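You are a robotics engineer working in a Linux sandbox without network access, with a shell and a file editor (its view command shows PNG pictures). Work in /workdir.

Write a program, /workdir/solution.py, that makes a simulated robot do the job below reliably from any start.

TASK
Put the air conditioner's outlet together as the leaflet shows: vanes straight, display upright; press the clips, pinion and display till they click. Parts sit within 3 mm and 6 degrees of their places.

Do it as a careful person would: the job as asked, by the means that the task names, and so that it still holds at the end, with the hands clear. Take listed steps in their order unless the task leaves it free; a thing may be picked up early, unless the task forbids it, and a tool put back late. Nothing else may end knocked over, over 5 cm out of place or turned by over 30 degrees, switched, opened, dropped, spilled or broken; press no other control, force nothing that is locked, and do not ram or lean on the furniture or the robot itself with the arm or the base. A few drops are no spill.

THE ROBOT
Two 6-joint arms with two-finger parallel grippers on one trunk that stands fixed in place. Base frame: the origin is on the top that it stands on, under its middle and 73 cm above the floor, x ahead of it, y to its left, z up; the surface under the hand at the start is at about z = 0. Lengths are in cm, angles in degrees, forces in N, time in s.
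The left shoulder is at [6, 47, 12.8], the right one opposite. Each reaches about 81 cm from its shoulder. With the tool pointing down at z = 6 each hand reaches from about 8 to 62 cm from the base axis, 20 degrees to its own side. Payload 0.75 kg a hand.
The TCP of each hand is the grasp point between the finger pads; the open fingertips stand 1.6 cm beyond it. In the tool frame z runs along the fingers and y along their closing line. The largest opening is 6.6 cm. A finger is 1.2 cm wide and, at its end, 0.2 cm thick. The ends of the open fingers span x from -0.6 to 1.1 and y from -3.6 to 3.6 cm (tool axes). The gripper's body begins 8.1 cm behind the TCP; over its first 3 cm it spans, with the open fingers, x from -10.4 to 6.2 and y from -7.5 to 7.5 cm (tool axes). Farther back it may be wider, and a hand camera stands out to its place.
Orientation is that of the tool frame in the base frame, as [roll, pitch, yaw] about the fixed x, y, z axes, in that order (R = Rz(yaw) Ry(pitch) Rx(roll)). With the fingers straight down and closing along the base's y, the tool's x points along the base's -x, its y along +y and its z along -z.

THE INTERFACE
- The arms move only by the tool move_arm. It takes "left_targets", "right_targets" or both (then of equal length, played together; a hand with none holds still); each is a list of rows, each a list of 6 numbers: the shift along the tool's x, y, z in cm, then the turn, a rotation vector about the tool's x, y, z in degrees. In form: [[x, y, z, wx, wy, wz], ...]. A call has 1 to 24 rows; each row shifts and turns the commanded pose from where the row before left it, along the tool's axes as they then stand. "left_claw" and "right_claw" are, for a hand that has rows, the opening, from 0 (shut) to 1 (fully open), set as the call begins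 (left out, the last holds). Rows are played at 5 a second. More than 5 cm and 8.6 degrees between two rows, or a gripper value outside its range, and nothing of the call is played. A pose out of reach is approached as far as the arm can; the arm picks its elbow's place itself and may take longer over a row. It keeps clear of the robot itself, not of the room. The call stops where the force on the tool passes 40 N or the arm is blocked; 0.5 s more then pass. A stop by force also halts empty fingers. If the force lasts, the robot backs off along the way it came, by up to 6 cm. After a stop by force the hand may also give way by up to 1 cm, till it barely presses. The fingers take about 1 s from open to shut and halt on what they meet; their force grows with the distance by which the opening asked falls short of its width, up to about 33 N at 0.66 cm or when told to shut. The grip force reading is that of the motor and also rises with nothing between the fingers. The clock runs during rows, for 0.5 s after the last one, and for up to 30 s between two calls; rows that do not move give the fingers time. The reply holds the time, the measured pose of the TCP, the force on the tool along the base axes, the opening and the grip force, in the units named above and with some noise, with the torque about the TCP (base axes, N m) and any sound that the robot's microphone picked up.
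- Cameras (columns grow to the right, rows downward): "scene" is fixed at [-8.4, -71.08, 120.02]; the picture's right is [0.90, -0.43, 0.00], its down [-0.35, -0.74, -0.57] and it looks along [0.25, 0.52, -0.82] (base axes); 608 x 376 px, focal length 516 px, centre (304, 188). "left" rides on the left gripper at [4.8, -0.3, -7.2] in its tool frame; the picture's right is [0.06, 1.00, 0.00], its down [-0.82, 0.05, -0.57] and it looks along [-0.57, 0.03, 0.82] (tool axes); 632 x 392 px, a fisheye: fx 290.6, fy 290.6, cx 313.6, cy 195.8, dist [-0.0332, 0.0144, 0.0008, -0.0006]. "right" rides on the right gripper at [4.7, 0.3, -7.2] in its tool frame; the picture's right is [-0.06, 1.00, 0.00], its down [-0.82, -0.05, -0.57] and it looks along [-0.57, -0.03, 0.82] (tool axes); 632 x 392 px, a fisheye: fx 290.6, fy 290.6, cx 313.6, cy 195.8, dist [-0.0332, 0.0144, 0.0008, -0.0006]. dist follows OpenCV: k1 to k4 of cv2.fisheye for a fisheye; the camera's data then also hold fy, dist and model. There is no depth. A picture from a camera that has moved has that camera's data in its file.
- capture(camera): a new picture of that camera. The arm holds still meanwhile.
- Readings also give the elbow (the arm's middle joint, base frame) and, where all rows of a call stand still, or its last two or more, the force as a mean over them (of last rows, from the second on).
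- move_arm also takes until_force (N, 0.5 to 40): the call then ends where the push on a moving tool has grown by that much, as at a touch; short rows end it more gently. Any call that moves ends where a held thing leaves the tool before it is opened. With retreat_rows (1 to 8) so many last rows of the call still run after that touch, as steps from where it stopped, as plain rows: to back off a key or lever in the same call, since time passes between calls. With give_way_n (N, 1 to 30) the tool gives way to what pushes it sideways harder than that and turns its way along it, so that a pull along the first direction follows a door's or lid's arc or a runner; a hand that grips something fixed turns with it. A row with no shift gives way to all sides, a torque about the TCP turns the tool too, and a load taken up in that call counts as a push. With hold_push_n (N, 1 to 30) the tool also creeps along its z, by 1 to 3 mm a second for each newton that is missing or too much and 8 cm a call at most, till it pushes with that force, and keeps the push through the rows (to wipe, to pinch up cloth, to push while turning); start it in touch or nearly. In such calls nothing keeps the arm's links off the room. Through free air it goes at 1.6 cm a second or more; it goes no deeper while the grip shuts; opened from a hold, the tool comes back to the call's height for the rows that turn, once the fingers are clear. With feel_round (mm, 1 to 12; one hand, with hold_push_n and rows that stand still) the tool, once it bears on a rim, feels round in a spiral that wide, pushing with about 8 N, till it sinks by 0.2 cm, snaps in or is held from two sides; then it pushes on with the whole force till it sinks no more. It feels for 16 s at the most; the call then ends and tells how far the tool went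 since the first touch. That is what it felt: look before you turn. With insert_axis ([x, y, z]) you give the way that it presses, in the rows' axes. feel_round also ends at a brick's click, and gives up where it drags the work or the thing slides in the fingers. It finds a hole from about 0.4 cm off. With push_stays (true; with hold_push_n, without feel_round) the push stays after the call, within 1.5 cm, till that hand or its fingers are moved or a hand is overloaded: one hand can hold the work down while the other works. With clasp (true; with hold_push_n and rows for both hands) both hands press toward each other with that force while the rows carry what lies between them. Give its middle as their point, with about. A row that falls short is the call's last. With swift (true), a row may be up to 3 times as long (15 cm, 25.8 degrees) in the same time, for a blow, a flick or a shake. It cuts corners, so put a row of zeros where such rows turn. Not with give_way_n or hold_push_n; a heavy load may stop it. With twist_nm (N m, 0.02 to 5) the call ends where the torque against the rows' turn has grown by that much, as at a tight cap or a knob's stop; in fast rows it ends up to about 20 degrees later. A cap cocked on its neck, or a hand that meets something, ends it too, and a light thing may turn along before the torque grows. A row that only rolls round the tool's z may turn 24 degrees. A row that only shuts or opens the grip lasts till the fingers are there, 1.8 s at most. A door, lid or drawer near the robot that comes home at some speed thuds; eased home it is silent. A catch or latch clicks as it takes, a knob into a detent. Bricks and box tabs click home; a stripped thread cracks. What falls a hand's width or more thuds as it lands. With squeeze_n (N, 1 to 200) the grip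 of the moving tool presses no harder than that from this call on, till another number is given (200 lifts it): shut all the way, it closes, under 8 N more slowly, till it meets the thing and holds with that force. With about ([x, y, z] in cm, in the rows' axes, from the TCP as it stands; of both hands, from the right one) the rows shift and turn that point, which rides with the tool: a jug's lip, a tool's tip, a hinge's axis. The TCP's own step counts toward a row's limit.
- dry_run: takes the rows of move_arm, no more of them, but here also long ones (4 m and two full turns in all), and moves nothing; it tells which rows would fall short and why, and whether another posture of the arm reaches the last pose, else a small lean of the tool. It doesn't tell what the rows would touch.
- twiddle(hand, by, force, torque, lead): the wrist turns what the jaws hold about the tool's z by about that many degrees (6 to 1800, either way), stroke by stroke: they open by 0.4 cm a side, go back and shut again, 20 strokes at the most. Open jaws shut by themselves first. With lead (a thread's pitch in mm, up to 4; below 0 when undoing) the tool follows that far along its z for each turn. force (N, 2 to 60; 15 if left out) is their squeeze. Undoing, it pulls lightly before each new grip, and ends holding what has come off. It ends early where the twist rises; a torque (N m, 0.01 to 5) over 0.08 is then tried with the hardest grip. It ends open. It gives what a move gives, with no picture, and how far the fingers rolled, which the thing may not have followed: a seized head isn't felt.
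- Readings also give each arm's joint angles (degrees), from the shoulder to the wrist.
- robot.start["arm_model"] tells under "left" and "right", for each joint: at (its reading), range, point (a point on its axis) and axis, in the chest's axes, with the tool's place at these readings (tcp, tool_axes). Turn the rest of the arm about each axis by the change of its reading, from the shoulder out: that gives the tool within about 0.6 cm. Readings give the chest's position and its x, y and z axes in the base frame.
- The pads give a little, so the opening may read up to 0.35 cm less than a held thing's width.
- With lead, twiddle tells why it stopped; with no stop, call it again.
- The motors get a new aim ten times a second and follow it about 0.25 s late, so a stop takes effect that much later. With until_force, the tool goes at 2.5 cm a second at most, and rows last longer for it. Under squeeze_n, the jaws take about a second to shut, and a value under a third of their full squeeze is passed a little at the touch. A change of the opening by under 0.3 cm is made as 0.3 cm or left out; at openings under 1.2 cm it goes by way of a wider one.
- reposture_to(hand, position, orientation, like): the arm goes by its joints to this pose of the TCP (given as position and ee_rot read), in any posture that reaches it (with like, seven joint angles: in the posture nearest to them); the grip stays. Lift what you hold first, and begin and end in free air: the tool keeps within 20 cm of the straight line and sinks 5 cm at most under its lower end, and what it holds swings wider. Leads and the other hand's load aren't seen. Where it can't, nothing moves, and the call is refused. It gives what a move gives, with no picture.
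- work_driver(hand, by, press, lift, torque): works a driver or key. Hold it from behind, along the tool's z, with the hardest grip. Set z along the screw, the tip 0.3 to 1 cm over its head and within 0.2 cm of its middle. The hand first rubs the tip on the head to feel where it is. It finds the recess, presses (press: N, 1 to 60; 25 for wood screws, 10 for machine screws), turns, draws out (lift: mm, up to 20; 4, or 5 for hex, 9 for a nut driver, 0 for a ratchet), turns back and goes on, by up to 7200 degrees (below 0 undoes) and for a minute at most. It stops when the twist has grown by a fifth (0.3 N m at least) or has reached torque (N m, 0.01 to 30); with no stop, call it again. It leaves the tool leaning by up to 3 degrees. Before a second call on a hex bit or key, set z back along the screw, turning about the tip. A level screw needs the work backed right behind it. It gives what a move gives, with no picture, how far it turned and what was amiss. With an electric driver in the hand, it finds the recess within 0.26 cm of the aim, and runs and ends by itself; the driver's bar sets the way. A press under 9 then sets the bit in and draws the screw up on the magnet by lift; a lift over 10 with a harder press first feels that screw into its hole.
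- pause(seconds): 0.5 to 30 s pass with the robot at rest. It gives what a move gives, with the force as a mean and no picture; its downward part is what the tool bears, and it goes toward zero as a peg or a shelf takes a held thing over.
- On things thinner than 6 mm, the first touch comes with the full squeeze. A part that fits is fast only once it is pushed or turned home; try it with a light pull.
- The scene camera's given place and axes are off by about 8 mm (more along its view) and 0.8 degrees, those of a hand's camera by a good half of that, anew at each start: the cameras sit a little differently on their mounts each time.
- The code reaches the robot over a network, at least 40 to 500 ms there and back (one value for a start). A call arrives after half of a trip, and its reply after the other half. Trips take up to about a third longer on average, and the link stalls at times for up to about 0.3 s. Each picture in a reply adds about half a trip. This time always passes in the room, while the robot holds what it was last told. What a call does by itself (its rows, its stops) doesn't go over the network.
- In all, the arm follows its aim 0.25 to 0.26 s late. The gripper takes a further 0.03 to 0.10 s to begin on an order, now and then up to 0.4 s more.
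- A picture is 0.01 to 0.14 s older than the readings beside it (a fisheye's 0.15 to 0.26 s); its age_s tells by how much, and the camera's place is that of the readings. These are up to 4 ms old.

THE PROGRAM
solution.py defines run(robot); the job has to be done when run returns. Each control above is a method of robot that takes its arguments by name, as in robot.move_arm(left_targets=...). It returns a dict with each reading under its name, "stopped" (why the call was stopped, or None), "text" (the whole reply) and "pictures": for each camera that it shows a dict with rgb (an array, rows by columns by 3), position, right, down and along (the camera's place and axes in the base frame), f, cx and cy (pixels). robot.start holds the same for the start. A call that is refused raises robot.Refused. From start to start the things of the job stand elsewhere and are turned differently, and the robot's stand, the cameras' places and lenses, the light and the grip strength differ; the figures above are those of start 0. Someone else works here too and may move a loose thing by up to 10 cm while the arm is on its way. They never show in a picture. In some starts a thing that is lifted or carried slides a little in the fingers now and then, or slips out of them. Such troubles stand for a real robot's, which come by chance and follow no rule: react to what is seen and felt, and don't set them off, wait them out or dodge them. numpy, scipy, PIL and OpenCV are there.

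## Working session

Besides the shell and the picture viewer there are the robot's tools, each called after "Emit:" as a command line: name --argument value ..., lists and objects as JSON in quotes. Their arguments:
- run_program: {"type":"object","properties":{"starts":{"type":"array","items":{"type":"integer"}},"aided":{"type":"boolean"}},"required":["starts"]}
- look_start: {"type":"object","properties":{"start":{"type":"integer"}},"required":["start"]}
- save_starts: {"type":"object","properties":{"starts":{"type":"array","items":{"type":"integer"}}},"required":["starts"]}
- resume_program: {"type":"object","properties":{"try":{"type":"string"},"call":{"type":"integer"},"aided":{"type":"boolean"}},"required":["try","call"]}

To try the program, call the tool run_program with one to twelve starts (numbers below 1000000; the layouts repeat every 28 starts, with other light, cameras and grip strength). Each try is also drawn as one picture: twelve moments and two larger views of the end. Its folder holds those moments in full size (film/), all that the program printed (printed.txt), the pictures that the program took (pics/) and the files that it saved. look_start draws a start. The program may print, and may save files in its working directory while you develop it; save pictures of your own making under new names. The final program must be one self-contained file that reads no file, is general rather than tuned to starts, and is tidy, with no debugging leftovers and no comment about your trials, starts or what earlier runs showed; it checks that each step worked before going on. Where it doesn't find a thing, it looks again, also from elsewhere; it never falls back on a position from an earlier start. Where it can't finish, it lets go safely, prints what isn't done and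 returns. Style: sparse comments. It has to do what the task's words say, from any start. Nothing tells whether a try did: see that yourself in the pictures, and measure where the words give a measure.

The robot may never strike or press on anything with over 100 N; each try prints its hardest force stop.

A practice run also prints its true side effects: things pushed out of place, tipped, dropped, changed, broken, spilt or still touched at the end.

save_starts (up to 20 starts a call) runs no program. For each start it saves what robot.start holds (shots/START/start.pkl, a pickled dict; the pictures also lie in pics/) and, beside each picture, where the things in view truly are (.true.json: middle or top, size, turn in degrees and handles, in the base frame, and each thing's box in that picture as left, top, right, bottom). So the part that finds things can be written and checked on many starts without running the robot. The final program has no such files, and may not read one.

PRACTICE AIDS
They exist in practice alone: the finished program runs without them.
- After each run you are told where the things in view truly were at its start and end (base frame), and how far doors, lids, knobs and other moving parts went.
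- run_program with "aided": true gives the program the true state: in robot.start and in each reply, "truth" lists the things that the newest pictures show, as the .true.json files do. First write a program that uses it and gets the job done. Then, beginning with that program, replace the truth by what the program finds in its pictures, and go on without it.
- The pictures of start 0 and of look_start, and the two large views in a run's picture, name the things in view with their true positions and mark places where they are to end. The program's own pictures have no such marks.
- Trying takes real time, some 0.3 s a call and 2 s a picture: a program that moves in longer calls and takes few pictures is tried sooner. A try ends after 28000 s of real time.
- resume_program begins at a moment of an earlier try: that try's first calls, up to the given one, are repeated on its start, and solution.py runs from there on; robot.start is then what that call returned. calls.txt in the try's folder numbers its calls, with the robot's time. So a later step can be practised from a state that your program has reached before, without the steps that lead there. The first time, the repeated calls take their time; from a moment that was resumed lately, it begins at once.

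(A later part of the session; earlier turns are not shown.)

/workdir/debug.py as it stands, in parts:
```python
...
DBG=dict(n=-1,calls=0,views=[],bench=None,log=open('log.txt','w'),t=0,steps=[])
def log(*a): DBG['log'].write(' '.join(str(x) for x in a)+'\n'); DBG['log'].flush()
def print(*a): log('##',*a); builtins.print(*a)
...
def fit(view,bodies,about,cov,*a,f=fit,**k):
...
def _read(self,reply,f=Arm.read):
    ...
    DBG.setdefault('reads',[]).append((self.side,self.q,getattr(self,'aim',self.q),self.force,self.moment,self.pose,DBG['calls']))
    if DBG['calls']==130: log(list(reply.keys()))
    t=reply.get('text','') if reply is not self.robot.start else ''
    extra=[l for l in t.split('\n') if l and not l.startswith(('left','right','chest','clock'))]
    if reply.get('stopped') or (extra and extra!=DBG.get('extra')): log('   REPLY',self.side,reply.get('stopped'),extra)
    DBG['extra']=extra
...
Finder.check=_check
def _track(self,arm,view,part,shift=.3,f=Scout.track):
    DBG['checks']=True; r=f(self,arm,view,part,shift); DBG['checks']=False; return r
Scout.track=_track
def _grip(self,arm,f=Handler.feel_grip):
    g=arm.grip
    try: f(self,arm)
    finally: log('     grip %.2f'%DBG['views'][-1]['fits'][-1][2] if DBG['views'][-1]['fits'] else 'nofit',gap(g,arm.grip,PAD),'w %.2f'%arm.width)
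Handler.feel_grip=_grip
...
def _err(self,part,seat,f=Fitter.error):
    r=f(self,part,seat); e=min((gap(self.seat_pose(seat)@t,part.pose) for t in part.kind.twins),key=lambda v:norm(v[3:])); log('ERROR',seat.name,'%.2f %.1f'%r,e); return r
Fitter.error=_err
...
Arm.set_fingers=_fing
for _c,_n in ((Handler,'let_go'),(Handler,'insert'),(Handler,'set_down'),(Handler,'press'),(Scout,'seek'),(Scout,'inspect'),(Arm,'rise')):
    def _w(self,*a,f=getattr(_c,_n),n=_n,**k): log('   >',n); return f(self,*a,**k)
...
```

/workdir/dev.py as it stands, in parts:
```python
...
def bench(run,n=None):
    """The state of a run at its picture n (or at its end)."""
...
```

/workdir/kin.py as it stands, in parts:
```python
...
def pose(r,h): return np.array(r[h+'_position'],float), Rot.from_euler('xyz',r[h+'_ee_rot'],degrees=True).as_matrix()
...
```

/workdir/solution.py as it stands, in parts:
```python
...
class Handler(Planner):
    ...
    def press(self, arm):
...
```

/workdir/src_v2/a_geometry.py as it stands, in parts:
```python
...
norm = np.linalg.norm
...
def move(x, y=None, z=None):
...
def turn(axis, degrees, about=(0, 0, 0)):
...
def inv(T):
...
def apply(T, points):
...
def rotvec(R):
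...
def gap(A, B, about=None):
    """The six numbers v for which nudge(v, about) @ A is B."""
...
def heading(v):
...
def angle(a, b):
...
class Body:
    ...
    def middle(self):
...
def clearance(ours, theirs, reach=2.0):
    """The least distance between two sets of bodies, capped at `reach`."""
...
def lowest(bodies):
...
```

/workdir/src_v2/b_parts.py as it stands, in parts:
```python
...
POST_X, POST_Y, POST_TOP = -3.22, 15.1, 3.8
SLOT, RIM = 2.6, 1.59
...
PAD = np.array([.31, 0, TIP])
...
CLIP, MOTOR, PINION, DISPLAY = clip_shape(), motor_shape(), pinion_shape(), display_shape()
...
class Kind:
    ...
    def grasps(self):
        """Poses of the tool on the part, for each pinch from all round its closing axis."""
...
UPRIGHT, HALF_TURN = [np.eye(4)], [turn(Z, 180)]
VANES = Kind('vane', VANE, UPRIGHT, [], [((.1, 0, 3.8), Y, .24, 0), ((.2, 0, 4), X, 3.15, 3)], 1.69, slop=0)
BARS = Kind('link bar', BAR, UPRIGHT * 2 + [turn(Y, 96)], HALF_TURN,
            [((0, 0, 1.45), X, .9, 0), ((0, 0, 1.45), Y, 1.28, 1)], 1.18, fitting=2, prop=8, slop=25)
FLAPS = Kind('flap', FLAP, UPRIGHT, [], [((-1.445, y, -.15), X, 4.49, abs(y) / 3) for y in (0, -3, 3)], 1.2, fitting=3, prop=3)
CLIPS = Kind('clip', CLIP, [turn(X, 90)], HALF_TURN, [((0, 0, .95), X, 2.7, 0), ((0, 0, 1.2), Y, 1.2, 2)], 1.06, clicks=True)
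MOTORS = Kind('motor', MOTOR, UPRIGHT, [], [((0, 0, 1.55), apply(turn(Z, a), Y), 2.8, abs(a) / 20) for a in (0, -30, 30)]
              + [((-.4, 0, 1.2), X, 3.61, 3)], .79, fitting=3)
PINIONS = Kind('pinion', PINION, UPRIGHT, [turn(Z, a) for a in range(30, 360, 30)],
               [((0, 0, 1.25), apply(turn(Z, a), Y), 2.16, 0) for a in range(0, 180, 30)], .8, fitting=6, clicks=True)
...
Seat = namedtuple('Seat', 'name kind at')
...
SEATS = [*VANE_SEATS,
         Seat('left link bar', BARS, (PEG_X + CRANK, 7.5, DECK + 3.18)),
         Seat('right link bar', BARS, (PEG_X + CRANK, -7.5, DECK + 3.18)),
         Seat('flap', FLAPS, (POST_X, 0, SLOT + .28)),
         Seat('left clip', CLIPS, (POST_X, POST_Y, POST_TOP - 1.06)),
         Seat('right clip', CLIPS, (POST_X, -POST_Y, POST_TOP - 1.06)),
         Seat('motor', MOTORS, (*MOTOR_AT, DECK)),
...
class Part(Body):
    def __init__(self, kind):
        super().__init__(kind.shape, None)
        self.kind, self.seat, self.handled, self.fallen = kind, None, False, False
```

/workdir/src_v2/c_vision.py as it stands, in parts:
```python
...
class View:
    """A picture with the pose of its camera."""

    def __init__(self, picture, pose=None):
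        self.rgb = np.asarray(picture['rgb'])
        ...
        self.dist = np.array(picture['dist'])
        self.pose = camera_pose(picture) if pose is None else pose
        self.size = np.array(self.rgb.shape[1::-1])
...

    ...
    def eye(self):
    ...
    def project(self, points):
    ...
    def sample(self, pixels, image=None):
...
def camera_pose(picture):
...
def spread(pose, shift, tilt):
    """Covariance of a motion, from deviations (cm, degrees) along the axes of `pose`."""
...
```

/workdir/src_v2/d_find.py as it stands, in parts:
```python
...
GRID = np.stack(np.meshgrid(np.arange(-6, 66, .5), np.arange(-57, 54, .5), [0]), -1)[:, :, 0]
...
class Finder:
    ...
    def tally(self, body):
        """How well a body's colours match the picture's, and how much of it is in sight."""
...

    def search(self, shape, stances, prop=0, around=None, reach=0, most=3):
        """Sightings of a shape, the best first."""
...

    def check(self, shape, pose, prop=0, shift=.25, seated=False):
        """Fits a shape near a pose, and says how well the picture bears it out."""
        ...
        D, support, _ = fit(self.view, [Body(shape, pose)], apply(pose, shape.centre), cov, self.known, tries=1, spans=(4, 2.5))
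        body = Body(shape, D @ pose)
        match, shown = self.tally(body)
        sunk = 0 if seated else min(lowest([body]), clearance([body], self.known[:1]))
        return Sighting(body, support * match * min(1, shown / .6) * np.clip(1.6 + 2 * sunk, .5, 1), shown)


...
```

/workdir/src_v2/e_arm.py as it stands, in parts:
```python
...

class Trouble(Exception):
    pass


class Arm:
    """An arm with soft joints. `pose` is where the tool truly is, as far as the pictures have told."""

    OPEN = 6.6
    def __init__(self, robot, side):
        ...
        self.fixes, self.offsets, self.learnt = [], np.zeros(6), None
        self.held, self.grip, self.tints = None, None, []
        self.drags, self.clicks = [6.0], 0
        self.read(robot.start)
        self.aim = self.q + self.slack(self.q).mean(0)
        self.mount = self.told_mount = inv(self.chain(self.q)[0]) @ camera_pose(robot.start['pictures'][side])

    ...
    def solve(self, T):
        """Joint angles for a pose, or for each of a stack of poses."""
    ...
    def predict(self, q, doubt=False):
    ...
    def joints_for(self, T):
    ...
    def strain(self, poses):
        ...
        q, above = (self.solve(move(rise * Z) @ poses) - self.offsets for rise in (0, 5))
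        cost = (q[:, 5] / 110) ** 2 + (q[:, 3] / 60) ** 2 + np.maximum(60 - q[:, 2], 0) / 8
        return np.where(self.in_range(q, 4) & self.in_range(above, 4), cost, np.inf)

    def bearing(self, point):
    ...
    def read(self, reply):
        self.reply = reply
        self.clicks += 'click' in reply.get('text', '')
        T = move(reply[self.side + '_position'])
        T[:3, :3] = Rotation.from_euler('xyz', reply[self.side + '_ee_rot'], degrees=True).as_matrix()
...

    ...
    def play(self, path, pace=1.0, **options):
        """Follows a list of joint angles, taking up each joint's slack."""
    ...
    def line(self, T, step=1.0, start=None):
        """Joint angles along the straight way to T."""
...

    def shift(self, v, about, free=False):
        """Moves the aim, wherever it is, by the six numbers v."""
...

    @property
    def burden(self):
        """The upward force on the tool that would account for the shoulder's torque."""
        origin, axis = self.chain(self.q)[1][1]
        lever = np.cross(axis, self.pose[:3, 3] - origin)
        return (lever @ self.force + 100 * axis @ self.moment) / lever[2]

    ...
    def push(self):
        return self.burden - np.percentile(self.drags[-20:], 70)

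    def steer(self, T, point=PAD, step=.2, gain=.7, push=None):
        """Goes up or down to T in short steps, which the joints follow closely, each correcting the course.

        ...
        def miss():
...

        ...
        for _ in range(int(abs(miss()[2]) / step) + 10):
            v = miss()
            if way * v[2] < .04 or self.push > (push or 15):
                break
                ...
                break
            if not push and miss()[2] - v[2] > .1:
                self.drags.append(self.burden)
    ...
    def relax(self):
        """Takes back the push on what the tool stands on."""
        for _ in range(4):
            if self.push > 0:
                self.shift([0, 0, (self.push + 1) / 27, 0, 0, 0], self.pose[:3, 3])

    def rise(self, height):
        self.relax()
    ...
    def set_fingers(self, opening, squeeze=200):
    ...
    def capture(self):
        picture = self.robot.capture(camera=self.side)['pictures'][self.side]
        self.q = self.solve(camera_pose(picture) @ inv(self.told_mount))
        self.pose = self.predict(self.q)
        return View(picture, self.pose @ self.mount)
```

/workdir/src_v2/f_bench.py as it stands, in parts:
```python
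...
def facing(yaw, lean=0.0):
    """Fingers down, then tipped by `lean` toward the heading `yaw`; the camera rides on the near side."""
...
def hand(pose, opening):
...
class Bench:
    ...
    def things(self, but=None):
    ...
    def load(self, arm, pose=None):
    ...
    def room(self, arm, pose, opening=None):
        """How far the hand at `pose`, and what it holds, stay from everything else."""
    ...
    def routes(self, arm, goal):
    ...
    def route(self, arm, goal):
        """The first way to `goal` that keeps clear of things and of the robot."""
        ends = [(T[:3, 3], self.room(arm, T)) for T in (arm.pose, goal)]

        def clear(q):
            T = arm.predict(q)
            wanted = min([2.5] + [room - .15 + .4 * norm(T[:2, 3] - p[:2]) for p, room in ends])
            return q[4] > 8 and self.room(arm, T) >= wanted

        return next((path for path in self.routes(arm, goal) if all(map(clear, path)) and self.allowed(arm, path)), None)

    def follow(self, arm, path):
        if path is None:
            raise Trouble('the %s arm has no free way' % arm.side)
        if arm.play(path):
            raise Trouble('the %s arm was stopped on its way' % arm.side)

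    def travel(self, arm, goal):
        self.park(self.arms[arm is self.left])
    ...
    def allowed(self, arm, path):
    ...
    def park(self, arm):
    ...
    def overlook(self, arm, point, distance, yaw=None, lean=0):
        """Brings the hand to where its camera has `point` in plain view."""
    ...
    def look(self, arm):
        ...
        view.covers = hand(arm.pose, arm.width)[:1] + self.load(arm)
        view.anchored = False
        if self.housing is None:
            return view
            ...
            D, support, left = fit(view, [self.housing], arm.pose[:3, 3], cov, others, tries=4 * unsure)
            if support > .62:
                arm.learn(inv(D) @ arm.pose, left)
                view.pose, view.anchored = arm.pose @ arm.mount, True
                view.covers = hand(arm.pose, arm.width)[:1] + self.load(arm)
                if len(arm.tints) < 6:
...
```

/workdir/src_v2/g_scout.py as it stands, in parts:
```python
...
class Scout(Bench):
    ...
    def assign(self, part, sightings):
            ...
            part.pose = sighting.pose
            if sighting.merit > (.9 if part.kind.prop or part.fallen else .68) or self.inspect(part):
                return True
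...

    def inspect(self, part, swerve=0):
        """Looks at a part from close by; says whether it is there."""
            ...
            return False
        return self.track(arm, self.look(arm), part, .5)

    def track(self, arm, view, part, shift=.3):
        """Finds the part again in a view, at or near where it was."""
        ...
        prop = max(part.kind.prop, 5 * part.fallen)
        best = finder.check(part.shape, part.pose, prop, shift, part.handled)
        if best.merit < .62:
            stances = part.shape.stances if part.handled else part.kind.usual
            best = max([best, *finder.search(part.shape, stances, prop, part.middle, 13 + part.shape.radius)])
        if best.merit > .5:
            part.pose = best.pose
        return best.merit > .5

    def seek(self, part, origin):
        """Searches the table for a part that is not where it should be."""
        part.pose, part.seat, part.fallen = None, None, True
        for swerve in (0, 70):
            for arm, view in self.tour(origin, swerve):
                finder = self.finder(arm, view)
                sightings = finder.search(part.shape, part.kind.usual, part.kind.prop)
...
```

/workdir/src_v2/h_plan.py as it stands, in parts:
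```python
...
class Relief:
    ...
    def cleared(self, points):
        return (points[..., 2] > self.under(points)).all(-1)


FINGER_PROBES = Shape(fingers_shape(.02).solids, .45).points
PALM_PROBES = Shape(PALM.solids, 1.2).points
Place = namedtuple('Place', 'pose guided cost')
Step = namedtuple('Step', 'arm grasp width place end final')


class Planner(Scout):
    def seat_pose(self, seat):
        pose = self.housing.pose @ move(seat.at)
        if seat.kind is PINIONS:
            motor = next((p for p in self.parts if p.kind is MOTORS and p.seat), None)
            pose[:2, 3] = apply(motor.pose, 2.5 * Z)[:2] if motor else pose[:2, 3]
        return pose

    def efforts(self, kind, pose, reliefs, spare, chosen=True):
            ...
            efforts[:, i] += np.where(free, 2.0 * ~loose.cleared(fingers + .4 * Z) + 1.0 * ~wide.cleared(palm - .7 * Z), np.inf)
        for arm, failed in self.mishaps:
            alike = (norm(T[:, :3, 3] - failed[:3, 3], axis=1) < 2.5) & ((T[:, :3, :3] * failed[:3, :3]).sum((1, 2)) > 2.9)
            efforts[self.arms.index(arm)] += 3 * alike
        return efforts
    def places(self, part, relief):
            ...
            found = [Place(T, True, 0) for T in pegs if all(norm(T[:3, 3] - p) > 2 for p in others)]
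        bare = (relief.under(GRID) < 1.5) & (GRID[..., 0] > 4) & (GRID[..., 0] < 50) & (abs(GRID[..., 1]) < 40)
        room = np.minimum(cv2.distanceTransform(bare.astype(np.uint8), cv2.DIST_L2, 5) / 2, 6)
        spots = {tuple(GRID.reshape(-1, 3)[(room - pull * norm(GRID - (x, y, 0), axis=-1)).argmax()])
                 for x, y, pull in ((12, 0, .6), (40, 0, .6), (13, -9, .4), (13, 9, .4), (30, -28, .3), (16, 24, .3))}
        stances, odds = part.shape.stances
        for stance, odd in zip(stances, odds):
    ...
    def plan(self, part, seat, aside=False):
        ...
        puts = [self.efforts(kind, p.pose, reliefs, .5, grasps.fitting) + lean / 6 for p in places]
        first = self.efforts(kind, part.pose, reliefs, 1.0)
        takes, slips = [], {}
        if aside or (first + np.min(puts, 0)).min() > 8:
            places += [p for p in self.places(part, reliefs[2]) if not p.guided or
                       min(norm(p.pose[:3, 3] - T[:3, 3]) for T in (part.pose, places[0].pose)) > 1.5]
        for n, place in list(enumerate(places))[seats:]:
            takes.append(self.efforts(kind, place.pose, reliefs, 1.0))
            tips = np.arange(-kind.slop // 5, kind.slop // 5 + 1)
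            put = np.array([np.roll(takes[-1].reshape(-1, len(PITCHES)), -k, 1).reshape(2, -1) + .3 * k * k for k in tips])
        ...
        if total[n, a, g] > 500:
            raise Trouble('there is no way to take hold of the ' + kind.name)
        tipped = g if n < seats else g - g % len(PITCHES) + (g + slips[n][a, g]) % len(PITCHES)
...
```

View /workdir/tmp/m.png

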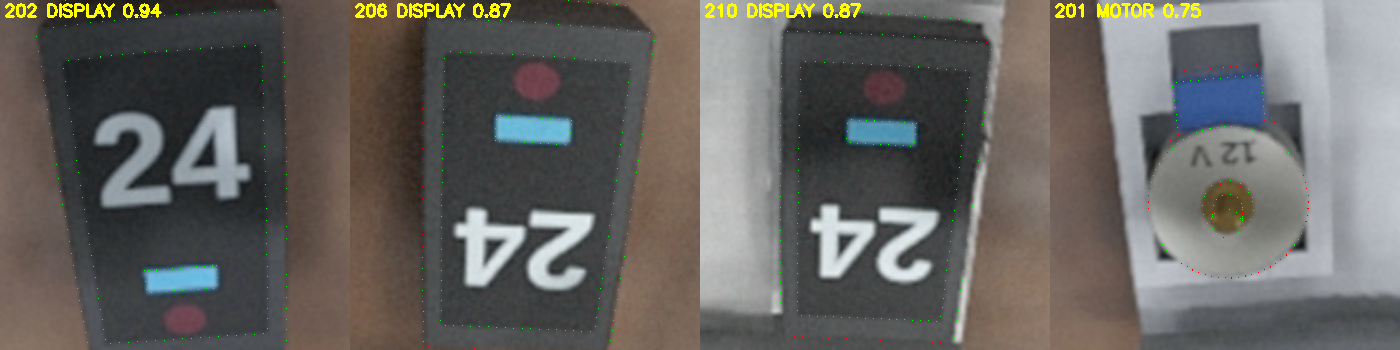

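```bash
cd /workdir && python3 - <<'E'
import re
def sub(f,a,b):
    s=open(f).read(); assert s.count(a)==1,(f,a,s.count(a)); open(f,'w').write(s.replace(a,b))
f='src/e_arm.py'
sub(f,'''class Trouble(Exception):
    pass
''','''class Trouble(Exception):
    """A step has failed. `blame` is what it costs to try it the same way again."""

    def __init__(self, text, blame=3):
        super().__init__(text)
        self.blame = blame
''')
sub(f,'''        self.held, self.grip, self.tints = None, None, []
        self.drags, self.clicks = [6.0], 0
''','''        self.held, self.grip, self.support, self.tints = None, None, None, []
        self.drags, self.clicks = [6.0], 0
''')
sub(f,"self.mount = self.told_mount = inv(","self.mount = inv(")
sub(f,'''        self.clicks += 'click' in reply.get('text', '')
''','''        heard = ' '.join(line for line in reply.get('text', '').splitlines() if line.startswith('heard'))
        self.clicks += 'snap' in heard or 'click' in heard
''')
sub(f,'''            v = miss()
            if way''','''            v, shoulder = miss(), self.q[1]
            if way''')
sub(f,"if not push and miss()[2] - v[2] > .1:","if not push and self.q[1] - shoulder > .15:")
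sub(f,"np.percentile(self.drags[-20:], 70)","np.percentile(self.drags[-20:], 75)")
sub(f,"            if self.push > 0:\n                self.shift([0, 0, (self.push + 1) / 27","            if self.push > 1:\n                self.shift([0, 0, (self.push + 2) / 25")
sub(f,'''        picture = self.robot.capture(camera=self.side)['pictures'][self.side]
        self.q = self.solve(camera_pose(picture) @ inv(self.told_mount))
        self.pose = self.predict(self.q)
        return View(picture, self.pose @ self.mount)
''','''        self.read(self.robot.pause(seconds=.5))
        return View(self.robot.capture(camera=self.side)['pictures'][self.side], self.pose @ self.mount)
''')
sub('src/c_vision.py','def __init__(self, picture, pose=None):','def __init__(self, picture, pose):')
sub('src/c_vision.py','self.pose = camera_pose(picture) if pose is None else pose','self.pose = pose')
f='src/f_bench.py'
sub(f,'''        ends = [(T[:3, 3], self.room(arm, T)) for T in (arm.pose, goal)]

        def clear(q):
            T = arm.predict(q)
            wanted = min([2.5] + [room - .15 + .4 * norm(T[:2, 3] - p[:2]) for p, room in ends])
            return q[4] > 8 and self.room(arm, T) >= wanted

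        return next((path for path in self.routes(arm, goal) if all(map(clear, path)) and self.allowed(arm, path)), None)

    def follow(self, arm, path):
        if path is None:
            raise Trouble('the %s arm has no free way' % arm.side)
''','''        ends = [(T[:3, 3], self.room(arm, T)) for T in (arm.pose, goal)]

        def clear(q, share):
            T = arm.predict(q)
            wanted = min([2.5] + [room - .15 + .4 * norm(T[:2, 3] - p[:2]) for p, room in ends])
            return q[4] > 8 and self.room(arm, T) >= min(wanted, share * wanted)

        for share in (1, .5):
            for path in self.routes(arm, goal):
                if all(clear(q, share) for q in path) and self.allowed(arm, path):
                    return [a + t * (b - a) for a, b in zip([arm.q, *path], path) for t in np.arange(share, 1.1, share)]

    def follow(self, arm, path):
        if path is None:
            raise Trouble('the %s arm has no free way' % arm.side, 20)
''')
sub(f,"            if support > .62:\n","            if support > (.62 if unsure else .52):\n")
sub(f,"        view.anchored = False\n","")
sub(f,"                view.pose, view.anchored = arm.pose @ arm.mount, True\n","                view.pose = arm.pose @ arm.mount\n")
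f='src/d_find.py'
sub(f,'''        body = Body(shape, D @ pose)
        match, shown = self.tally(body)
''','''        body = Body(shape, D @ pose)
        if shape is DISPLAY:
            body.pose = max(body.pose, body.pose @ HALF_TURN[0], key=self.blue_bar)
        match, shown = self.tally(body)
''')
sub(f,'''    def search(self, shape''','''    def blue_bar(self, pose):
        """How blue the picture is where a display at `pose` has the bar under its digits."""
        seen = self.view.sample(self.view.project(apply(pose, DISPLAY.solids[2].centre + np.outer((-.3, 0, .3), Y))), self.maps)
        return (seen[:, 1] - seen[:, 0]).mean()

    def search(self, shape''')
sub('src/b_parts.py','(POST_X, 0, SLOT + .28)','(POST_X, 0, SLOT + .4)')
sub('src/b_parts.py',"Seat('left clip', CLIPS, (POST_X, POST_Y, POST_TOP - 1.06))","Seat('left clip', CLIPS, (POST_X, POST_Y, POST_TOP - .96))")
sub('src/b_parts.py',"Seat('right clip', CLIPS, (POST_X, -POST_Y, POST_TOP - 1.06))","Seat('right clip', CLIPS, (POST_X, -POST_Y, POST_TOP - .96))")
sub('src/b_parts.py',"Y, 1.2, 2)], 1.06, clicks=True)","Y, 1.2, 2)], .96, clicks=True)")
sub('src/b_parts.py',"for y in (0, -3, 3)], 1.2, fitting=3","for y in (0, -3, 3)], 1.08, fitting=3")
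E
export OMP_NUM_THREADS=1 OPENBLAS_NUM_THREADS=1; cat > tmp/q.py <<'E'
exec(open('/workdir/dev.py').read())
print(open('runs/020_start21/log.txt').read().split('\n')[210:236])
E
python3 tmp/q.py | tr ',' '\n' | grep -v "  cmd" | cut -c1-150 | tail -12; grep -n "dry_run" runs/020_start21/calls.txt | sed -n '40,80p' | tr '\n' ' '; grep -h "robot's body" -r runs/0*/printed.txt | head -3 | cut -c1-400
```

```text
 '     check CLIP 0.94 sup 1.00 shown 1.00 [ 0.01  0.09 -0.05 -0.02 -0.01 -0.22] [ 35.95 -26.71   0.5 ]'
 '     fingers 4.50 -> 4.48 f 0 moved [-0.2 -0.5 -1.5]'
 '      steer step 0.35 push None from [ 0.5 -0.8  6.5  0.1 -0.  -0.2]'
 '      steer step 0.3 push 4 from [ 0.  -0.2 14.4 -0.1 -0.3  0. ]'
 '     fingers 0.00 -> 2.58 f 32 moved [ 0.2 -0.9 -0.1]'
 '   > rise'
 '[72 r c266]'
 '     grip 0.96 [-0.08  0.   -0.04  0.51 -1.38  0.18] w 2.58'
 '   > set_down'
 '## the right arm has no free way'
 '## the right arm has no free way'
 '   > let_go']
130:130 184.3 s dry_run 132:132 186.4 s dry_run 135:135 189.5 s dry_run 137:137 192.0 s dry_run 140:140 195.6 s dry_run 142:142 198.7 s dry_run 145:145 202.1 s dry_run 147:147 205.2 s dry_run 150:150 209.2 s dry_run 154:154 216.9 s dry_run 157:157 221.2 s dry_run 160:160 225.1 s dry_run 163:163 231.4 s dry_run 165:165 235.9 s dry_run 168:168 240.2 s dry_run 170:170 243.9 s dry_run 173:173 250.6 s dry_run 176:176 269.4 s dry_run 178:178 273.9 s dry_run 181:181 287.6 s dry_run 183:183 290.2 s dry_run 186:186 301.4 s dry_run 189:189 307.6 s dry_run 205:205 331.9 s dry_run 231:231 370.3 s dry_run 250:250 396.4 s dry_run 275:275 437.2 s dry_run 278:278 442.6 s dry_run 281:281 454.6 s dry_run 299:299 481.1 s dry_run 314:314 513.3 s dry_run 338:338 563.7 s dry_run 342:342 574.0 s dry_run 345:345 588.4 s dry_run 348:348 594.2 s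 dry_run 351:351 608.3 s dry_run 354:354 614.2 s dry_run 357:357 627.0 s dry_run 373:373 652.6 s dry_run 388:388 677.0 s dry_run 405:405 702.4 s dry_run {'stopped': None, 'text': "right hand would fall short: row 1 (row 1: the arm would meet the robot's body; short by 6.1 cm and 0.0 degrees; no clear posture reaches the last pose from here)", 'right hand would fall short': "row 1 (row 1: the arm would meet the robot's body; short by 6.1 cm and 0.0 degrees; no clear posture reaches the last pose from here)", 'pictures': {}}
```

```bash
cd /workdir && export OMP_NUM_THREADS=1 OPENBLAS_NUM_THREADS=1; cat > tmp/q.py <<'E'
exec(open('/workdir/dev.py').read())
b,d=bench('020_start21',71)
part=min((p for p in b.parts if p.kind is CLIPS),key=lambda p:norm(p.middle[:2]-(36,-26.8)))
st=b.plan(part,SEATS[11]); print(st.arm.side,st.end[:3,3],angle(-(st.end@st.grasp)[:3,2],Z))
arm=st.arm; arm.pose=move(2.4*Z)@part.pose@st.grasp; arm.q=arm.joints_for(arm.pose); arm.held=part; arm.grip=inv(st.grasp); arm.width=2.6
goal=move(2.5*Z)@st.end@st.grasp
print(arm.q,arm.joints_for(goal),b.room(arm,goal))
for p in b.routes(arm,goal):
    print(len(p),'q4min %.0f'%min(q[4] for q in p),np.array([b.room(arm,arm.predict(q)) for q in p]).round(1))
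print(b.route(arm,goal) is not None)
E
python3 tmp/q.py
```

```text
right [11.97 23.92  0.  ] 49.99990832280876
[ 15.22  20.1  107.81  33.29  71.56  49.05] [ 89.6   51.05  57.23 -33.79  27.52  43.59] 2.4513191471875952
20 q4min 28 [ 1.7  1.   0.2 -0.6 -1.4 -2.1 -2.7 -3.2 -3.5 -3.6 -3.5 -3.1 -2.7 -2.  -1.3 -0.7 -0.3  1.1  1.8  2.5]
25 q4min 28 [ 2.7  2.9  2.9  2.8  1.8  1.9  1.3  0.9  0.5 -0.  -0.3 -0.4 -0.3 -0.4 -0.4 -0.2 -0.2  0.4  1.9  3.   2.7  2.5  1.8  2.2  2.5]
29 q4min 28 [2.9 3.  3.  3.  3.  3.  3.  3.  2.6 2.7 2.8 2.7 2.5 1.8 1.2 0.9 1.5 2.1 1.9 2.7 3.  3.  2.7 2.5 1.7 2.5 2.4 1.9 2.5]
34 q4min 28 [2.9 3.  3.  3.  3.  3.  3.  3.  3.  3.  3.  3.  3.  3.  3.  3.  3.  3.  3.  3.  3.  3.  3.  3.  2.7 2.2 2.  2.5 2.2 2.  2.5 2.2 2.  2.5]
39 q4min 19 [ 2.7  2.9  2.9  2.6  1.9  1.3  0.9  0.4  0.1  0.2  0.4  0.1 -0.2 -0.2  0.9  1.6  1.5  1.3  1.6  2.2  3.   3.   3.   2.9  1.7  0.5 -0.8 -1.5 -1.2 -1.7 -2.1 -1.9 -2.
 -0.4  1.2  2.5  1.8  2.2  2.5]
39 q4min 19 [ 2.9  3.   3.   3.   3.   3.   3.   2.4  1.7  1.1  0.8  1.1  1.9  2.7  3.   3.   3.   3.   3.   3.   3.   2.9  1.7  0.4 -0.9 -1.6 -1.6 -1.7 -2.  -2.  -2.  -0.4  1.2
  2.5  1.7  2.5  2.4  1.9  2.5]
41 q4min 22 [ 2.9  3.   3.   3.   3.   3.   3.   3.   3.   3.   3.   3.   3.   3.   3.   3.   3.   3.   3.   3.   2.6  1.6  0.3 -1.  -1.7 -1.9 -1.7 -2.1 -2.1 -2.  -0.5  1.2  2.2
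  2.   2.5  2.2  2.   2.5  2.2  2.   2.5]
45 q4min 23 [ 2.7  2.9  3.   3.   3.   3.   3.   2.5  1.5  0.6 -0.1 -0.1 -0.1 -0.2 -0.5  0.3  0.8  1.   1.6  1.9  1.6  1.9  2.3  2.7  3.   2.8  3.   3.   3.   3.   3.   2.8  0.8
 -1.5 -2.  -2.  -2.7 -2.4 -1.3 -0.7  1.   2.5  1.8  2.2  2.5]
45 q4min 24 [ 2.9  3.   3.   3.   3.   3.   3.   3.   3.   3.   3.   3.   2.6  2.1  2.1  2.2  2.5  3.   2.7  3.   3.   3.   3.   3.   3.   3.   3.   3.   3.   3.   1.3 -1.3 -2.1
 -2.  -2.7 -2.4 -1.3 -0.8  1.   2.5  1.7  2.5  2.4  1.9  2.5]
48 q4min 28 [ 2.9  3.   3.   3.   3.   3.   3.   3.   3.   3.   3.   3.   3.   3.   3.   3.   3.   3.   3.   3.   3.   3.   3.   3.   3.   3.   3.   3.   3.   2.8  1.6 -1.2 -1.7
 -2.1 -2.8 -2.5 -1.3 -0.8  0.9  2.2  2.   2.5  2.2  2.   2.5  2.2  2.   2.5]
True
```

```bash
cd /workdir && python3 - <<'E'
def sub(f,a,b):
    s=open(f).read(); assert s.count(a)==1,(f,a,s.count(a)); open(f,'w').write(s.replace(a,b))
sub('src/e_arm.py','''        cost = (q[:, 5] / 110) ** 2 + (q[:, 3] / 60) ** 2 + np.maximum(60 - q[:, 2], 0) / 8
''','''        reach = norm(poses[:, :2, 3] - self.shoulder[:2], axis=1)
        cost = (q[:, 5] / 110) ** 2 + (q[:, 3] / 60) ** 2 + np.maximum(60 - q[:, 2], 0) / 8 + (reach / 58) ** 4
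''')
f='src/h_plan.py'
sub(f,'''        pose = self.housing.pose @ move(seat.at)
        if seat.kind is PINIONS:
            motor = next((p for p in self.parts if p.kind is MOTORS and p.seat), None)
            pose[:2, 3] = apply(motor.pose, 2.5 * Z)[:2] if motor else pose[:2, 3]
        return pose
''','''        return self.housing.pose @ move(seat.at)
''')
sub(f,"        for arm, failed in self.mishaps:","        for arm, failed, blame in self.mishaps:")
sub(f,"+= 3 * alike","+= blame * alike")
sub(f,'''        bare = (relief.under(GRID) < 1.5) & (GRID[..., 0] > 4) & (GRID[..., 0] < 50) & (abs(GRID[..., 1]) < 40)
        room = np.minimum(cv2.distanceTransform(bare.astype(np.uint8), cv2.DIST_L2, 5) / 2, 6)
        spots = {tuple(GRID.reshape(-1, 3)[(room - pull * norm(GRID - (x, y, 0), axis=-1)).argmax()])
                 for x, y, pull in ((12, 0, .6), (40, 0, .6), (13, -9, .4), (13, 9, .4), (30, -28, .3), (16, 24, .3))}
''','''        spots = {tuple(relief.bare_spot((x, y, 0), pull))
                 for x, y, pull in ((12, 0, .6), (40, 0, .6), (13, -9, .4), (13, 9, .4), (30, -28, .3), (16, 24, .3))}
''')
sub(f,'''        return (points[..., 2] > self.under(points)).all(-1)
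''','''        return (points[..., 2] > self.under(points)).all(-1)

    def bare_spot(self, near, pull):
        """A roomy place on the table, drawn toward a point."""
        bare = (self.under(GRID) < 1.5) & (abs(GRID - (27, 0, 0)) < (23, 40, 1)).all(-1)
        room = np.minimum(cv2.distanceTransform(bare.astype(np.uint8), cv2.DIST_L2, 5) / 2, 6)
        return GRID.reshape(-1, 3)[(room - pull * norm(GRID - near, axis=-1)).argmax()]
''')
sub(f,'''        first = self.efforts(kind, part.pose, reliefs, 1.0)
        takes, slips = [], {}
''','''        first = self.efforts(kind, part.pose, reliefs, 1.0)
        for a, arm in enumerate(self.arms):
            if arm.held is part:
                unlike = (np.linalg.norm((arm.grip @ grasps.poses - np.eye(4)) * (3, 3, 3, 1), axis=(1, 2)))
                first[:] = np.inf
                first[a, np.where(np.isfinite(grasps.costs), unlike, np.inf).argmin()] = 0
        takes, slips = [], {}
''')
sub(f,"raise Trouble('there is no way to take hold of the ' + kind.name)","raise Trouble('there is no way to bring the %s to its place' % kind.name)")
sub('src/b_parts.py',"        self.kind, self.seat, self.handled, self.fallen = kind, None, False, False",
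"""        self.kind, self.seat, self.lost_at = kind, None, None
        self.handled = self.fallen = self.clicked = False

    def lose(self, where):
        self.pose, self.seat, self.lost_at, self.fallen = None, None, where * (1, 1, 0), True""")
f='src/g_scout.py'
sub(f,'''        best = finder.check(part.shape, part.pose, prop, shift, part.handled)
        if best.merit < .62:
            stances = part.shape.stances if part.handled else part.kind.usual
            best = max([best, *finder.search(part.shape, stances, prop, part.middle, 13 + part.shape.radius)])
        if best.merit > .5:
            part.pose = best.pose
        return best.merit > .5

    def seek(self, part, origin):
        """Searches the table for a part that is not where it should be."""
        part.pose, part.seat, part.fallen = None, None, True
        for swerve in (0, 70):
''','''        best = finder.check(part.shape, part.pose, prop, shift, part.handled)
        if best.merit < .55:
            stances = part.shape.stances if part.handled else part.kind.usual
            found = finder.search(part.shape, stances, prop, part.middle, 13 + part.shape.radius)
            best = max([best, *(s for s in found if s.merit > max(.5, best.merit + .08))])
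        if best.merit > least:
            part.pose = best.pose
        return best.merit > least

    def seek(self, part):
        """Searches the table for a part that is not where it should be."""
        origin = self.housing.middle if part.lost_at is None else part.lost_at
        for swerve in (0, 70):
''')
sub(f,"def track(self, arm, view, part, shift=.3):","def track(self, arm, view, part, shift=.3, least=.4):")
sub(f,"    def inspect(self, part, swerve=0):","    def inspect(self, part, swerve=0, least=.4):")
sub(f,"return self.track(arm, self.look(arm), part, .5)","return self.track(arm, self.look(arm), part, .5, least)")
sub(f,"or self.inspect(part):","or self.inspect(part, least=.5):")
E
cat > src/i_hands.py <<'E'


# ---------------------------------------------------------------- picking up and putting down

class Handler(Planner):
    def hover(self, arm, T, part):
        """The pose over T from which the open fingers clear everything."""
        for rise in np.arange(2, 9, .5):
            above = move(rise * Z) @ T
            if self.room(arm, above, arm.OPEN) > .9 and lowest(hand(above, arm.OPEN)) > part.middle[2] + 1.5:
                break
        return above

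    def confirm(self, arm, part):
        """Looks for the part under the hand. Says whether it lies as was thought."""
        before = part.pose
        if not self.track(arm, self.look(arm), part):
            if not (self.inspect(part, 40) or self.inspect(part, -40)):
                part.lose(part.middle)
            return False
        part.pose = min((part.pose @ twin for twin in part.kind.twins), key=lambda T: norm(gap(before, T)[3:]))
        moved = gap(before, part.pose, apply(before, part.shape.centre))
        return norm(moved[:3]) < .8 and norm(moved[3:5]) < 6 and (abs(moved[5]) < 8 or part.kind is PINIONS)

    def pick(self, part, step):
        """Takes hold of a part and lifts it. Returns False if it turned out to lie otherwise than was thought."""
        arm = step.arm
        self.travel(arm, self.hover(arm, part.pose @ step.grasp, part))
        if arm.width < arm.OPEN - .3:
            arm.set_fingers(arm.OPEN)
        if not self.confirm(arm, part):
            return False
        goal, others = part.pose @ step.grasp, self.things(part)
        openings = [min(step.width + spare, arm.OPEN) for spare in (1.8, 1.4, 1.0, .8)]
        arm.set_fingers(next((w for w in openings if clearance(hand(goal, w), others) > .35), openings[-1]))
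        top = apply(part.pose, part.shape.corners)[:, 2].max()
        clear = move(max(top + .4 - lowest(hand(goal, arm.width)[:1]), .8) * Z) @ goal
        arm.play(arm.line(move(.7 * Z) @ clear, .7))
        arm.steer(clear, step=.35)
        if arm.steer(goal, step=.3, push=4) > .3:
            arm.rise(3)
            raise Trouble('the fingers could not get round the ' + part.kind.name, 1.5)
        arm.relax()
        arm.set_fingers(0)
        part.seat, part.handled = None, True
        if arm.empty or abs(arm.width + .1 - step.width) > .15 + .2 * step.width:
            arm.set_fingers(max(openings[-2], arm.width + .6))
            arm.rise(3)
            raise Trouble('the fingers missed the ' + part.kind.name, 1.5)
        arm.held, arm.grip, arm.support = part, inv(arm.pose) @ part.pose, None
        arm.grip = move(-apply(arm.grip @ step.grasp, PAD)[1] * Y) @ arm.grip
        lifted = move(2.4 * Z) @ arm.pose
        if part.pose[2, 3] > .5 and part.kind is VANES:
            arm.rise(.3)
            arm.steer(lifted, step=.4)
        else:
            arm.rise(2.4)
        return True

    def feel_grip(self, arm):
        """Looks how the part sits in the fingers."""
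        view = self.look(arm)
        view.covers = hand(arm.pose, arm.width)[:1]
        if arm.empty:
            raise Trouble('the %s has slipped out' % arm.held.kind.name, 0)

        def match(shift, tilt, tries):
            cov = spread(arm.pose, shift, tilt)
            return fit(view, self.load(arm), apply(arm.pose, PAD), cov, self.things(), tries, (6, 4, 2.5))[:2]

        D, support = match([.02, .015, .04], [.4, 1, .4], 0) if arm.support else match([.12, .05, .1], [1.5, 3, 1.5], 2)
        for limit, shift, tilt in ((max(.87 * (arm.support or 0), .6), .3, 8), (.42, .7, 25)):
            if support < limit:
                loose, better = match([shift, .08, shift], [3, tilt, 3], 6)
                if better > support + .12:
                    D, support = loose, better
        if support < .4:
            self.shed(arm)
            raise Trouble('a part has turned in the fingers', 1)
        arm.grip, arm.support = inv(arm.pose) @ D @ arm.pose @ arm.grip, support
        if norm(rotvec(D)) > 9:
            raise Trouble('the %s has slid in the fingers' % arm.held.kind.name, 0)

    def let_go(self, arm):
        part = arm.held
        arm.relax()
        part.pose, arm.held = arm.pose @ arm.grip, None
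        arm.set_fingers(min(arm.width + 1.1, arm.OPEN))
        top = apply(part.pose, part.shape.corners)[:, 2].max()
        arm.rise(max(top + 2 - lowest(hand(arm.pose, arm.width)[:1]), 2))
        arm.set_fingers(arm.OPEN)

    def shed(self, arm):
        """Lowers what is held onto bare table, however it sits in the fingers."""
        part, spot = arm.held, Relief(self.things(), 1.0).bare_spot(arm.pose[:3, 3], .2)
        with suppress(Trouble):
            self.travel(arm, move(spot + 7.5 * Z) @ facing(arm.bearing(spot)))
        arm.steer(move((1.2 - arm.pose[2, 3]) * Z) @ arm.pose, step=.3, push=3)
        self.let_go(arm)
        part.lose(arm.pose[:3, 3])

    def set_down(self, step):
        arm, part = step.arm, step.arm.held
        self.travel(arm, move(2.5 * Z) @ step.end @ inv(arm.grip))
        self.feel_grip(arm)
        goal = move(-lowest([Body(part.shape, step.end)]) * Z) @ step.end @ inv(arm.grip)
        arm.play(arm.line(move(1.2 * Z) @ goal, .5))
        arm.steer(move(.5 * Z) @ goal, step=.35)
        arm.steer(move(-.4 * Z) @ goal, push=2.5)
        self.let_go(arm)
        part.pose = step.place.pose

    def insert(self, step):
        """Lowers the held part onto what guides it. Where it bears on a rim, it is tried a little to the side."""
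        arm, part, kind = step.arm, step.arm.held, step.arm.held.kind
        heard = arm.clicks

        def over(height):
            return move(aside + height * Z) @ step.end @ inv(arm.grip)

        for attempt in range(9):
            aside = apply(turn(Z, 137.5 * attempt), X) * .075 * attempt ** .5
            if attempt == 0:
                self.travel(arm, over(kind.entry + 2.6))
                self.feel_grip(arm)
                arm.play(arm.line(over(kind.entry + 1.4), .5))
            foot = arm.grip[:3, 3]
            arm.steer(over(kind.entry + .8), foot, .3)
            self.feel_grip(arm)
            arm.steer(over(kind.entry + .15), foot, .15)
            if arm.steer(over(kind.entry - .4), foot, .15, push=4) < .15:
                if arm.steer(over(-.15), foot, .25, .3, push=4) < .4 + .15 * kind.clicks:
                    break
                if arm.steer(over(-.15), foot, .15, .3, push=9) < .4:
                    break
            if arm.clicks > heard:
                break
            arm.rise(gap(arm.pose, over(kind.entry + 1.5))[2])
        else:
            raise Trouble('the %s would not go in' % kind.name)
        if kind.clicks and step.final:
            part.clicked = arm.clicks > heard or arm.press(26)
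        self.let_go(arm)
        if part.clicked:
            part.pose = min((step.end @ twin for twin in kind.twins), key=lambda T: norm(gap(part.pose, T)[3:]))

    def tap_home(self, arm, part, grasp):
        """Presses on top of a part with the fingertips, till it clicks."""
        top = apply(part.pose, part.shape.hi * Z)
        goal = facing(heading(-(part.pose @ grasp)[:3, 0]))
        goal = move(top - apply(goal, PAD)) @ goal
        self.travel(arm, move(2 * Z) @ goal)
        arm.set_fingers(.3 * part.shape.radius)
        self.look(arm)
        heard = arm.clicks
        arm.play(arm.line(move(1.2 * Z) @ goal, .5))
        arm.steer(move(.4 * Z) @ goal, step=.3)
        arm.steer(move(-.4 * Z) @ goal, push=4)
        part.clicked = arm.clicks > heard or arm.press(36)
        arm.rise(2.5)
        arm.set_fingers(arm.OPEN)
E
cat > src/j_job.py <<'E'


# ---------------------------------------------------------------- the job

class Fitter(Handler):
    def error(self, part, seat):
        """The motion from a seat to where the part is."""
        ends = [self.seat_pose(seat) @ twin for twin in part.kind.twins]
        v = min((gap(end, part.pose, apply(end, part.shape.centre)) for end in ends), key=lambda v: norm(v[3:]))
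        return v * (1, 1, 1, 1, 1, part.kind is not PINIONS)

    def in_place(self, part, seat):
        if part.pose is None:
            return False
        v = self.error(part, seat)
        return norm(v[:2]) < .24 and abs(v[2]) < .35 and norm(v[3:5]) < 4.5 and abs(v[5]) < 4

    def occupant(self, seat):
        return next((p for p in self.parts if p.seat is seat), None)

    def choose(self, seat):
        free = [p for p in self.parts if p.kind is seat.kind and p.seat is None]
        place = self.seat_pose(seat)[:3, 3]
        return min(free, key=lambda p: 1e3 if p.pose is None else norm(p.middle - place) - 20 * p.middle[2] * (p.kind is BARS))

    def advance(self, part, seat, aside=False):
        """Takes the part one step toward its seat. Returns the step if it was carried out."""
        for arm in self.arms:
            if arm.held and arm.empty:
                arm.held.lose(arm.pose[:3, 3])
                arm.held = None
            elif arm.held:
                part.pose = arm.pose @ arm.grip
        if part.pose is None:
            self.seek(part)
        step = self.plan(part, seat, aside)
        arm, stage = step.arm, part.pose
        try:
            if not arm.held:
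                if not self.pick(part, step):
                    return None
                self.feel_grip(arm)
            stage = step.end
            (self.insert if step.place.guided else self.set_down)(step)
            if not part.clicked:
                self.confirm(arm, part)
            if step.final and part.kind.clicks and not part.clicked and self.in_place(part, seat):
                self.tap_home(arm, part, step.grasp)
            return step
        except Trouble as trouble:
            print(trouble)
            self.mishaps.append((arm, stage @ step.grasp, trouble.blame))

    def mount(self, seat):
        part = self.choose(seat)
        for _ in range(14):
            step = self.advance(part, seat)
            if step and step.final:
                if part.clicked if part.kind.clicks else self.in_place(part, seat):
                    part.seat = seat
                    return
                self.mishaps.append((step.arm, step.end @ step.grasp, 1))
        raise Trouble('the %s could not be put in' % seat.name)

    def set_aside(self, part):
        seat = next(seat for seat in SEATS if seat.kind is part.kind)
        if not any(self.advance(part, seat, True) for _ in range(8)):
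            raise Trouble('a %s could not be moved out of the way' % part.kind.name)

    def review(self, seats):
        """Looks at mounted parts again. Those that are off lose their seats."""
        middle = np.mean([self.seat_pose(seat)[:3, 3] for seat in seats], 0)
        arm = self.nearer(middle)
        self.overlook(arm, middle, 21)
        view = self.look(arm)
        for part in filter(None, map(self.occupant, seats)):
            if not (part.clicked or self.track(arm, view, part) and self.in_place(part, part.seat)):
                if not any(self.inspect(part, swerve) and self.in_place(part, part.seat) for swerve in (30, -30)):
                    part.seat = None

    def secure(self, seats):
        """Mounts what is missing of these seats, till a last look finds all in place."""
        for _ in range(4):
            for seat in seats:
                if not self.occupant(seat):
                    self.mount(seat)
            self.review(seats)
            if all(map(self.occupant, seats)):
                return
        raise Trouble('some parts would not stay in place')

    def prepare(self):
        for arm in self.arms:
            self.calibrate(arm)
        self.settle_frame()
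        self.survey()
        for part in self.things():
            if part in self.parts and (abs(apply(inv(self.housing.pose), part.middle)[:2]) < (7, 21)).all():
                self.set_aside(part)

    def assemble(self):
        for group in (SEATS[:4], SEATS[7:3:-1], SEATS[8:9], SEATS[9:10], SEATS[10:11]):
            self.secure(group)
        for seat in SEATS[11:]:
            self.mount(seat)
        for group in ([*SEATS[:4], SEATS[8]], [*SEATS[4:8], SEATS[9]], SEATS[10:11], SEATS[13:14]):
            self.review(group)

    def withdraw(self):
        for arm in self.arms:
            if arm.held:
                self.shed(arm)
            with suppress(Trouble):
                self.park(arm)


def run(robot):
    fitter = Fitter(robot)
    try:
        fitter.prepare()
        fitter.assemble()
    except (Trouble, robot.Refused) as trouble:
        print('Stopped:', trouble)
    fitter.withdraw()
    missing = [seat.name for seat in SEATS if not fitter.occupant(seat)]
    print('Not done: ' + ', '.join(missing) if missing else 'The outlet is put together.')
E
python3 - <<'E'
def sub(f,a,b):
    s=open(f).read(); assert s.count(a)==1,(f,a,s.count(a)); open(f,'w').write(s.replace(a,b))
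sub('/workdir/src/e_arm.py','''    def rise(self, height):''','''    def press(self, force):
        """Pushes down ever harder, up to `force`. Says whether something clicked."""
        heard, floor = self.clicks, self.pose[2, 3] - .45
        for _ in range(20):
            if self.clicks > heard or self.force[2] > force or self.pose[2, 3] < floor or self.shift([0, 0, -.12, 0, 0, 0], self.pose[:3, 3]):
                break
        return self.clicks > heard

    def rise(self, height):''')
sub('/workdir/src/e_arm.py','''    @property
    def burden(self):''','''    @property
    def empty(self):
        return self.width < .06

    @property
    def burden(self):''')
f='/workdir/debug.py'
sub(f,"def _track(self,arm,view,part,shift=.3,f=Scout.track):\n    DBG['checks']=True; r=f(self,arm,view,part,shift)","def _track(self,arm,view,part,*a,f=Scout.track):\n    DBG['checks']=True; r=f(self,arm,view,part,*a)")
sub(f,"""    r=f(self,part,seat); e=min((gap(self.seat_pose(seat)@t,part.pose) for t in part.kind.twins),key=lambda v:norm(v[3:])); log('ERROR',seat.name,'%.2f %.1f'%r,e); return r""",
"""    r=f(self,part,seat); log('ERROR',seat.name,r); return r""")
sub(f,"(Handler,'press'),","(Arm,'press'),(Handler,'tap_home'),(Handler,'shed'),(Fitter,'review'),")
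sub(f,"""    finally: log('     grip %.2f'%DBG['views'][-1]['fits'][-1][2] if DBG['views'][-1]['fits'] else 'nofit',gap(g,arm.grip,PAD),'w %.2f'%arm.width)""",
"""    finally: log('     grip',' '.join('%.2f'%x[2] for x in DBG['views'][n]['fits'] if x[0]!='HOUSING'),gap(g,arm.grip,PAD),'w %.2f'%arm.width)""")
sub(f,"    g=arm.grip\n","    g=arm.grip; n=len(DBG['views'])\n")
sub(f,"    if DBG['calls']==130: log(list(reply.keys()))\n","")
sub(f,"    if reply.get('stopped') or (extra and extra!=DBG.get('extra')): log(","    if reply.get('stopped') or (extra and (extra!=DBG.get('extra') or 'heard' in t)): log(")
E
python3 build.py debug.py && python3 -c "import solution" ; rm -f log.txt
```

```text
(no output)
```

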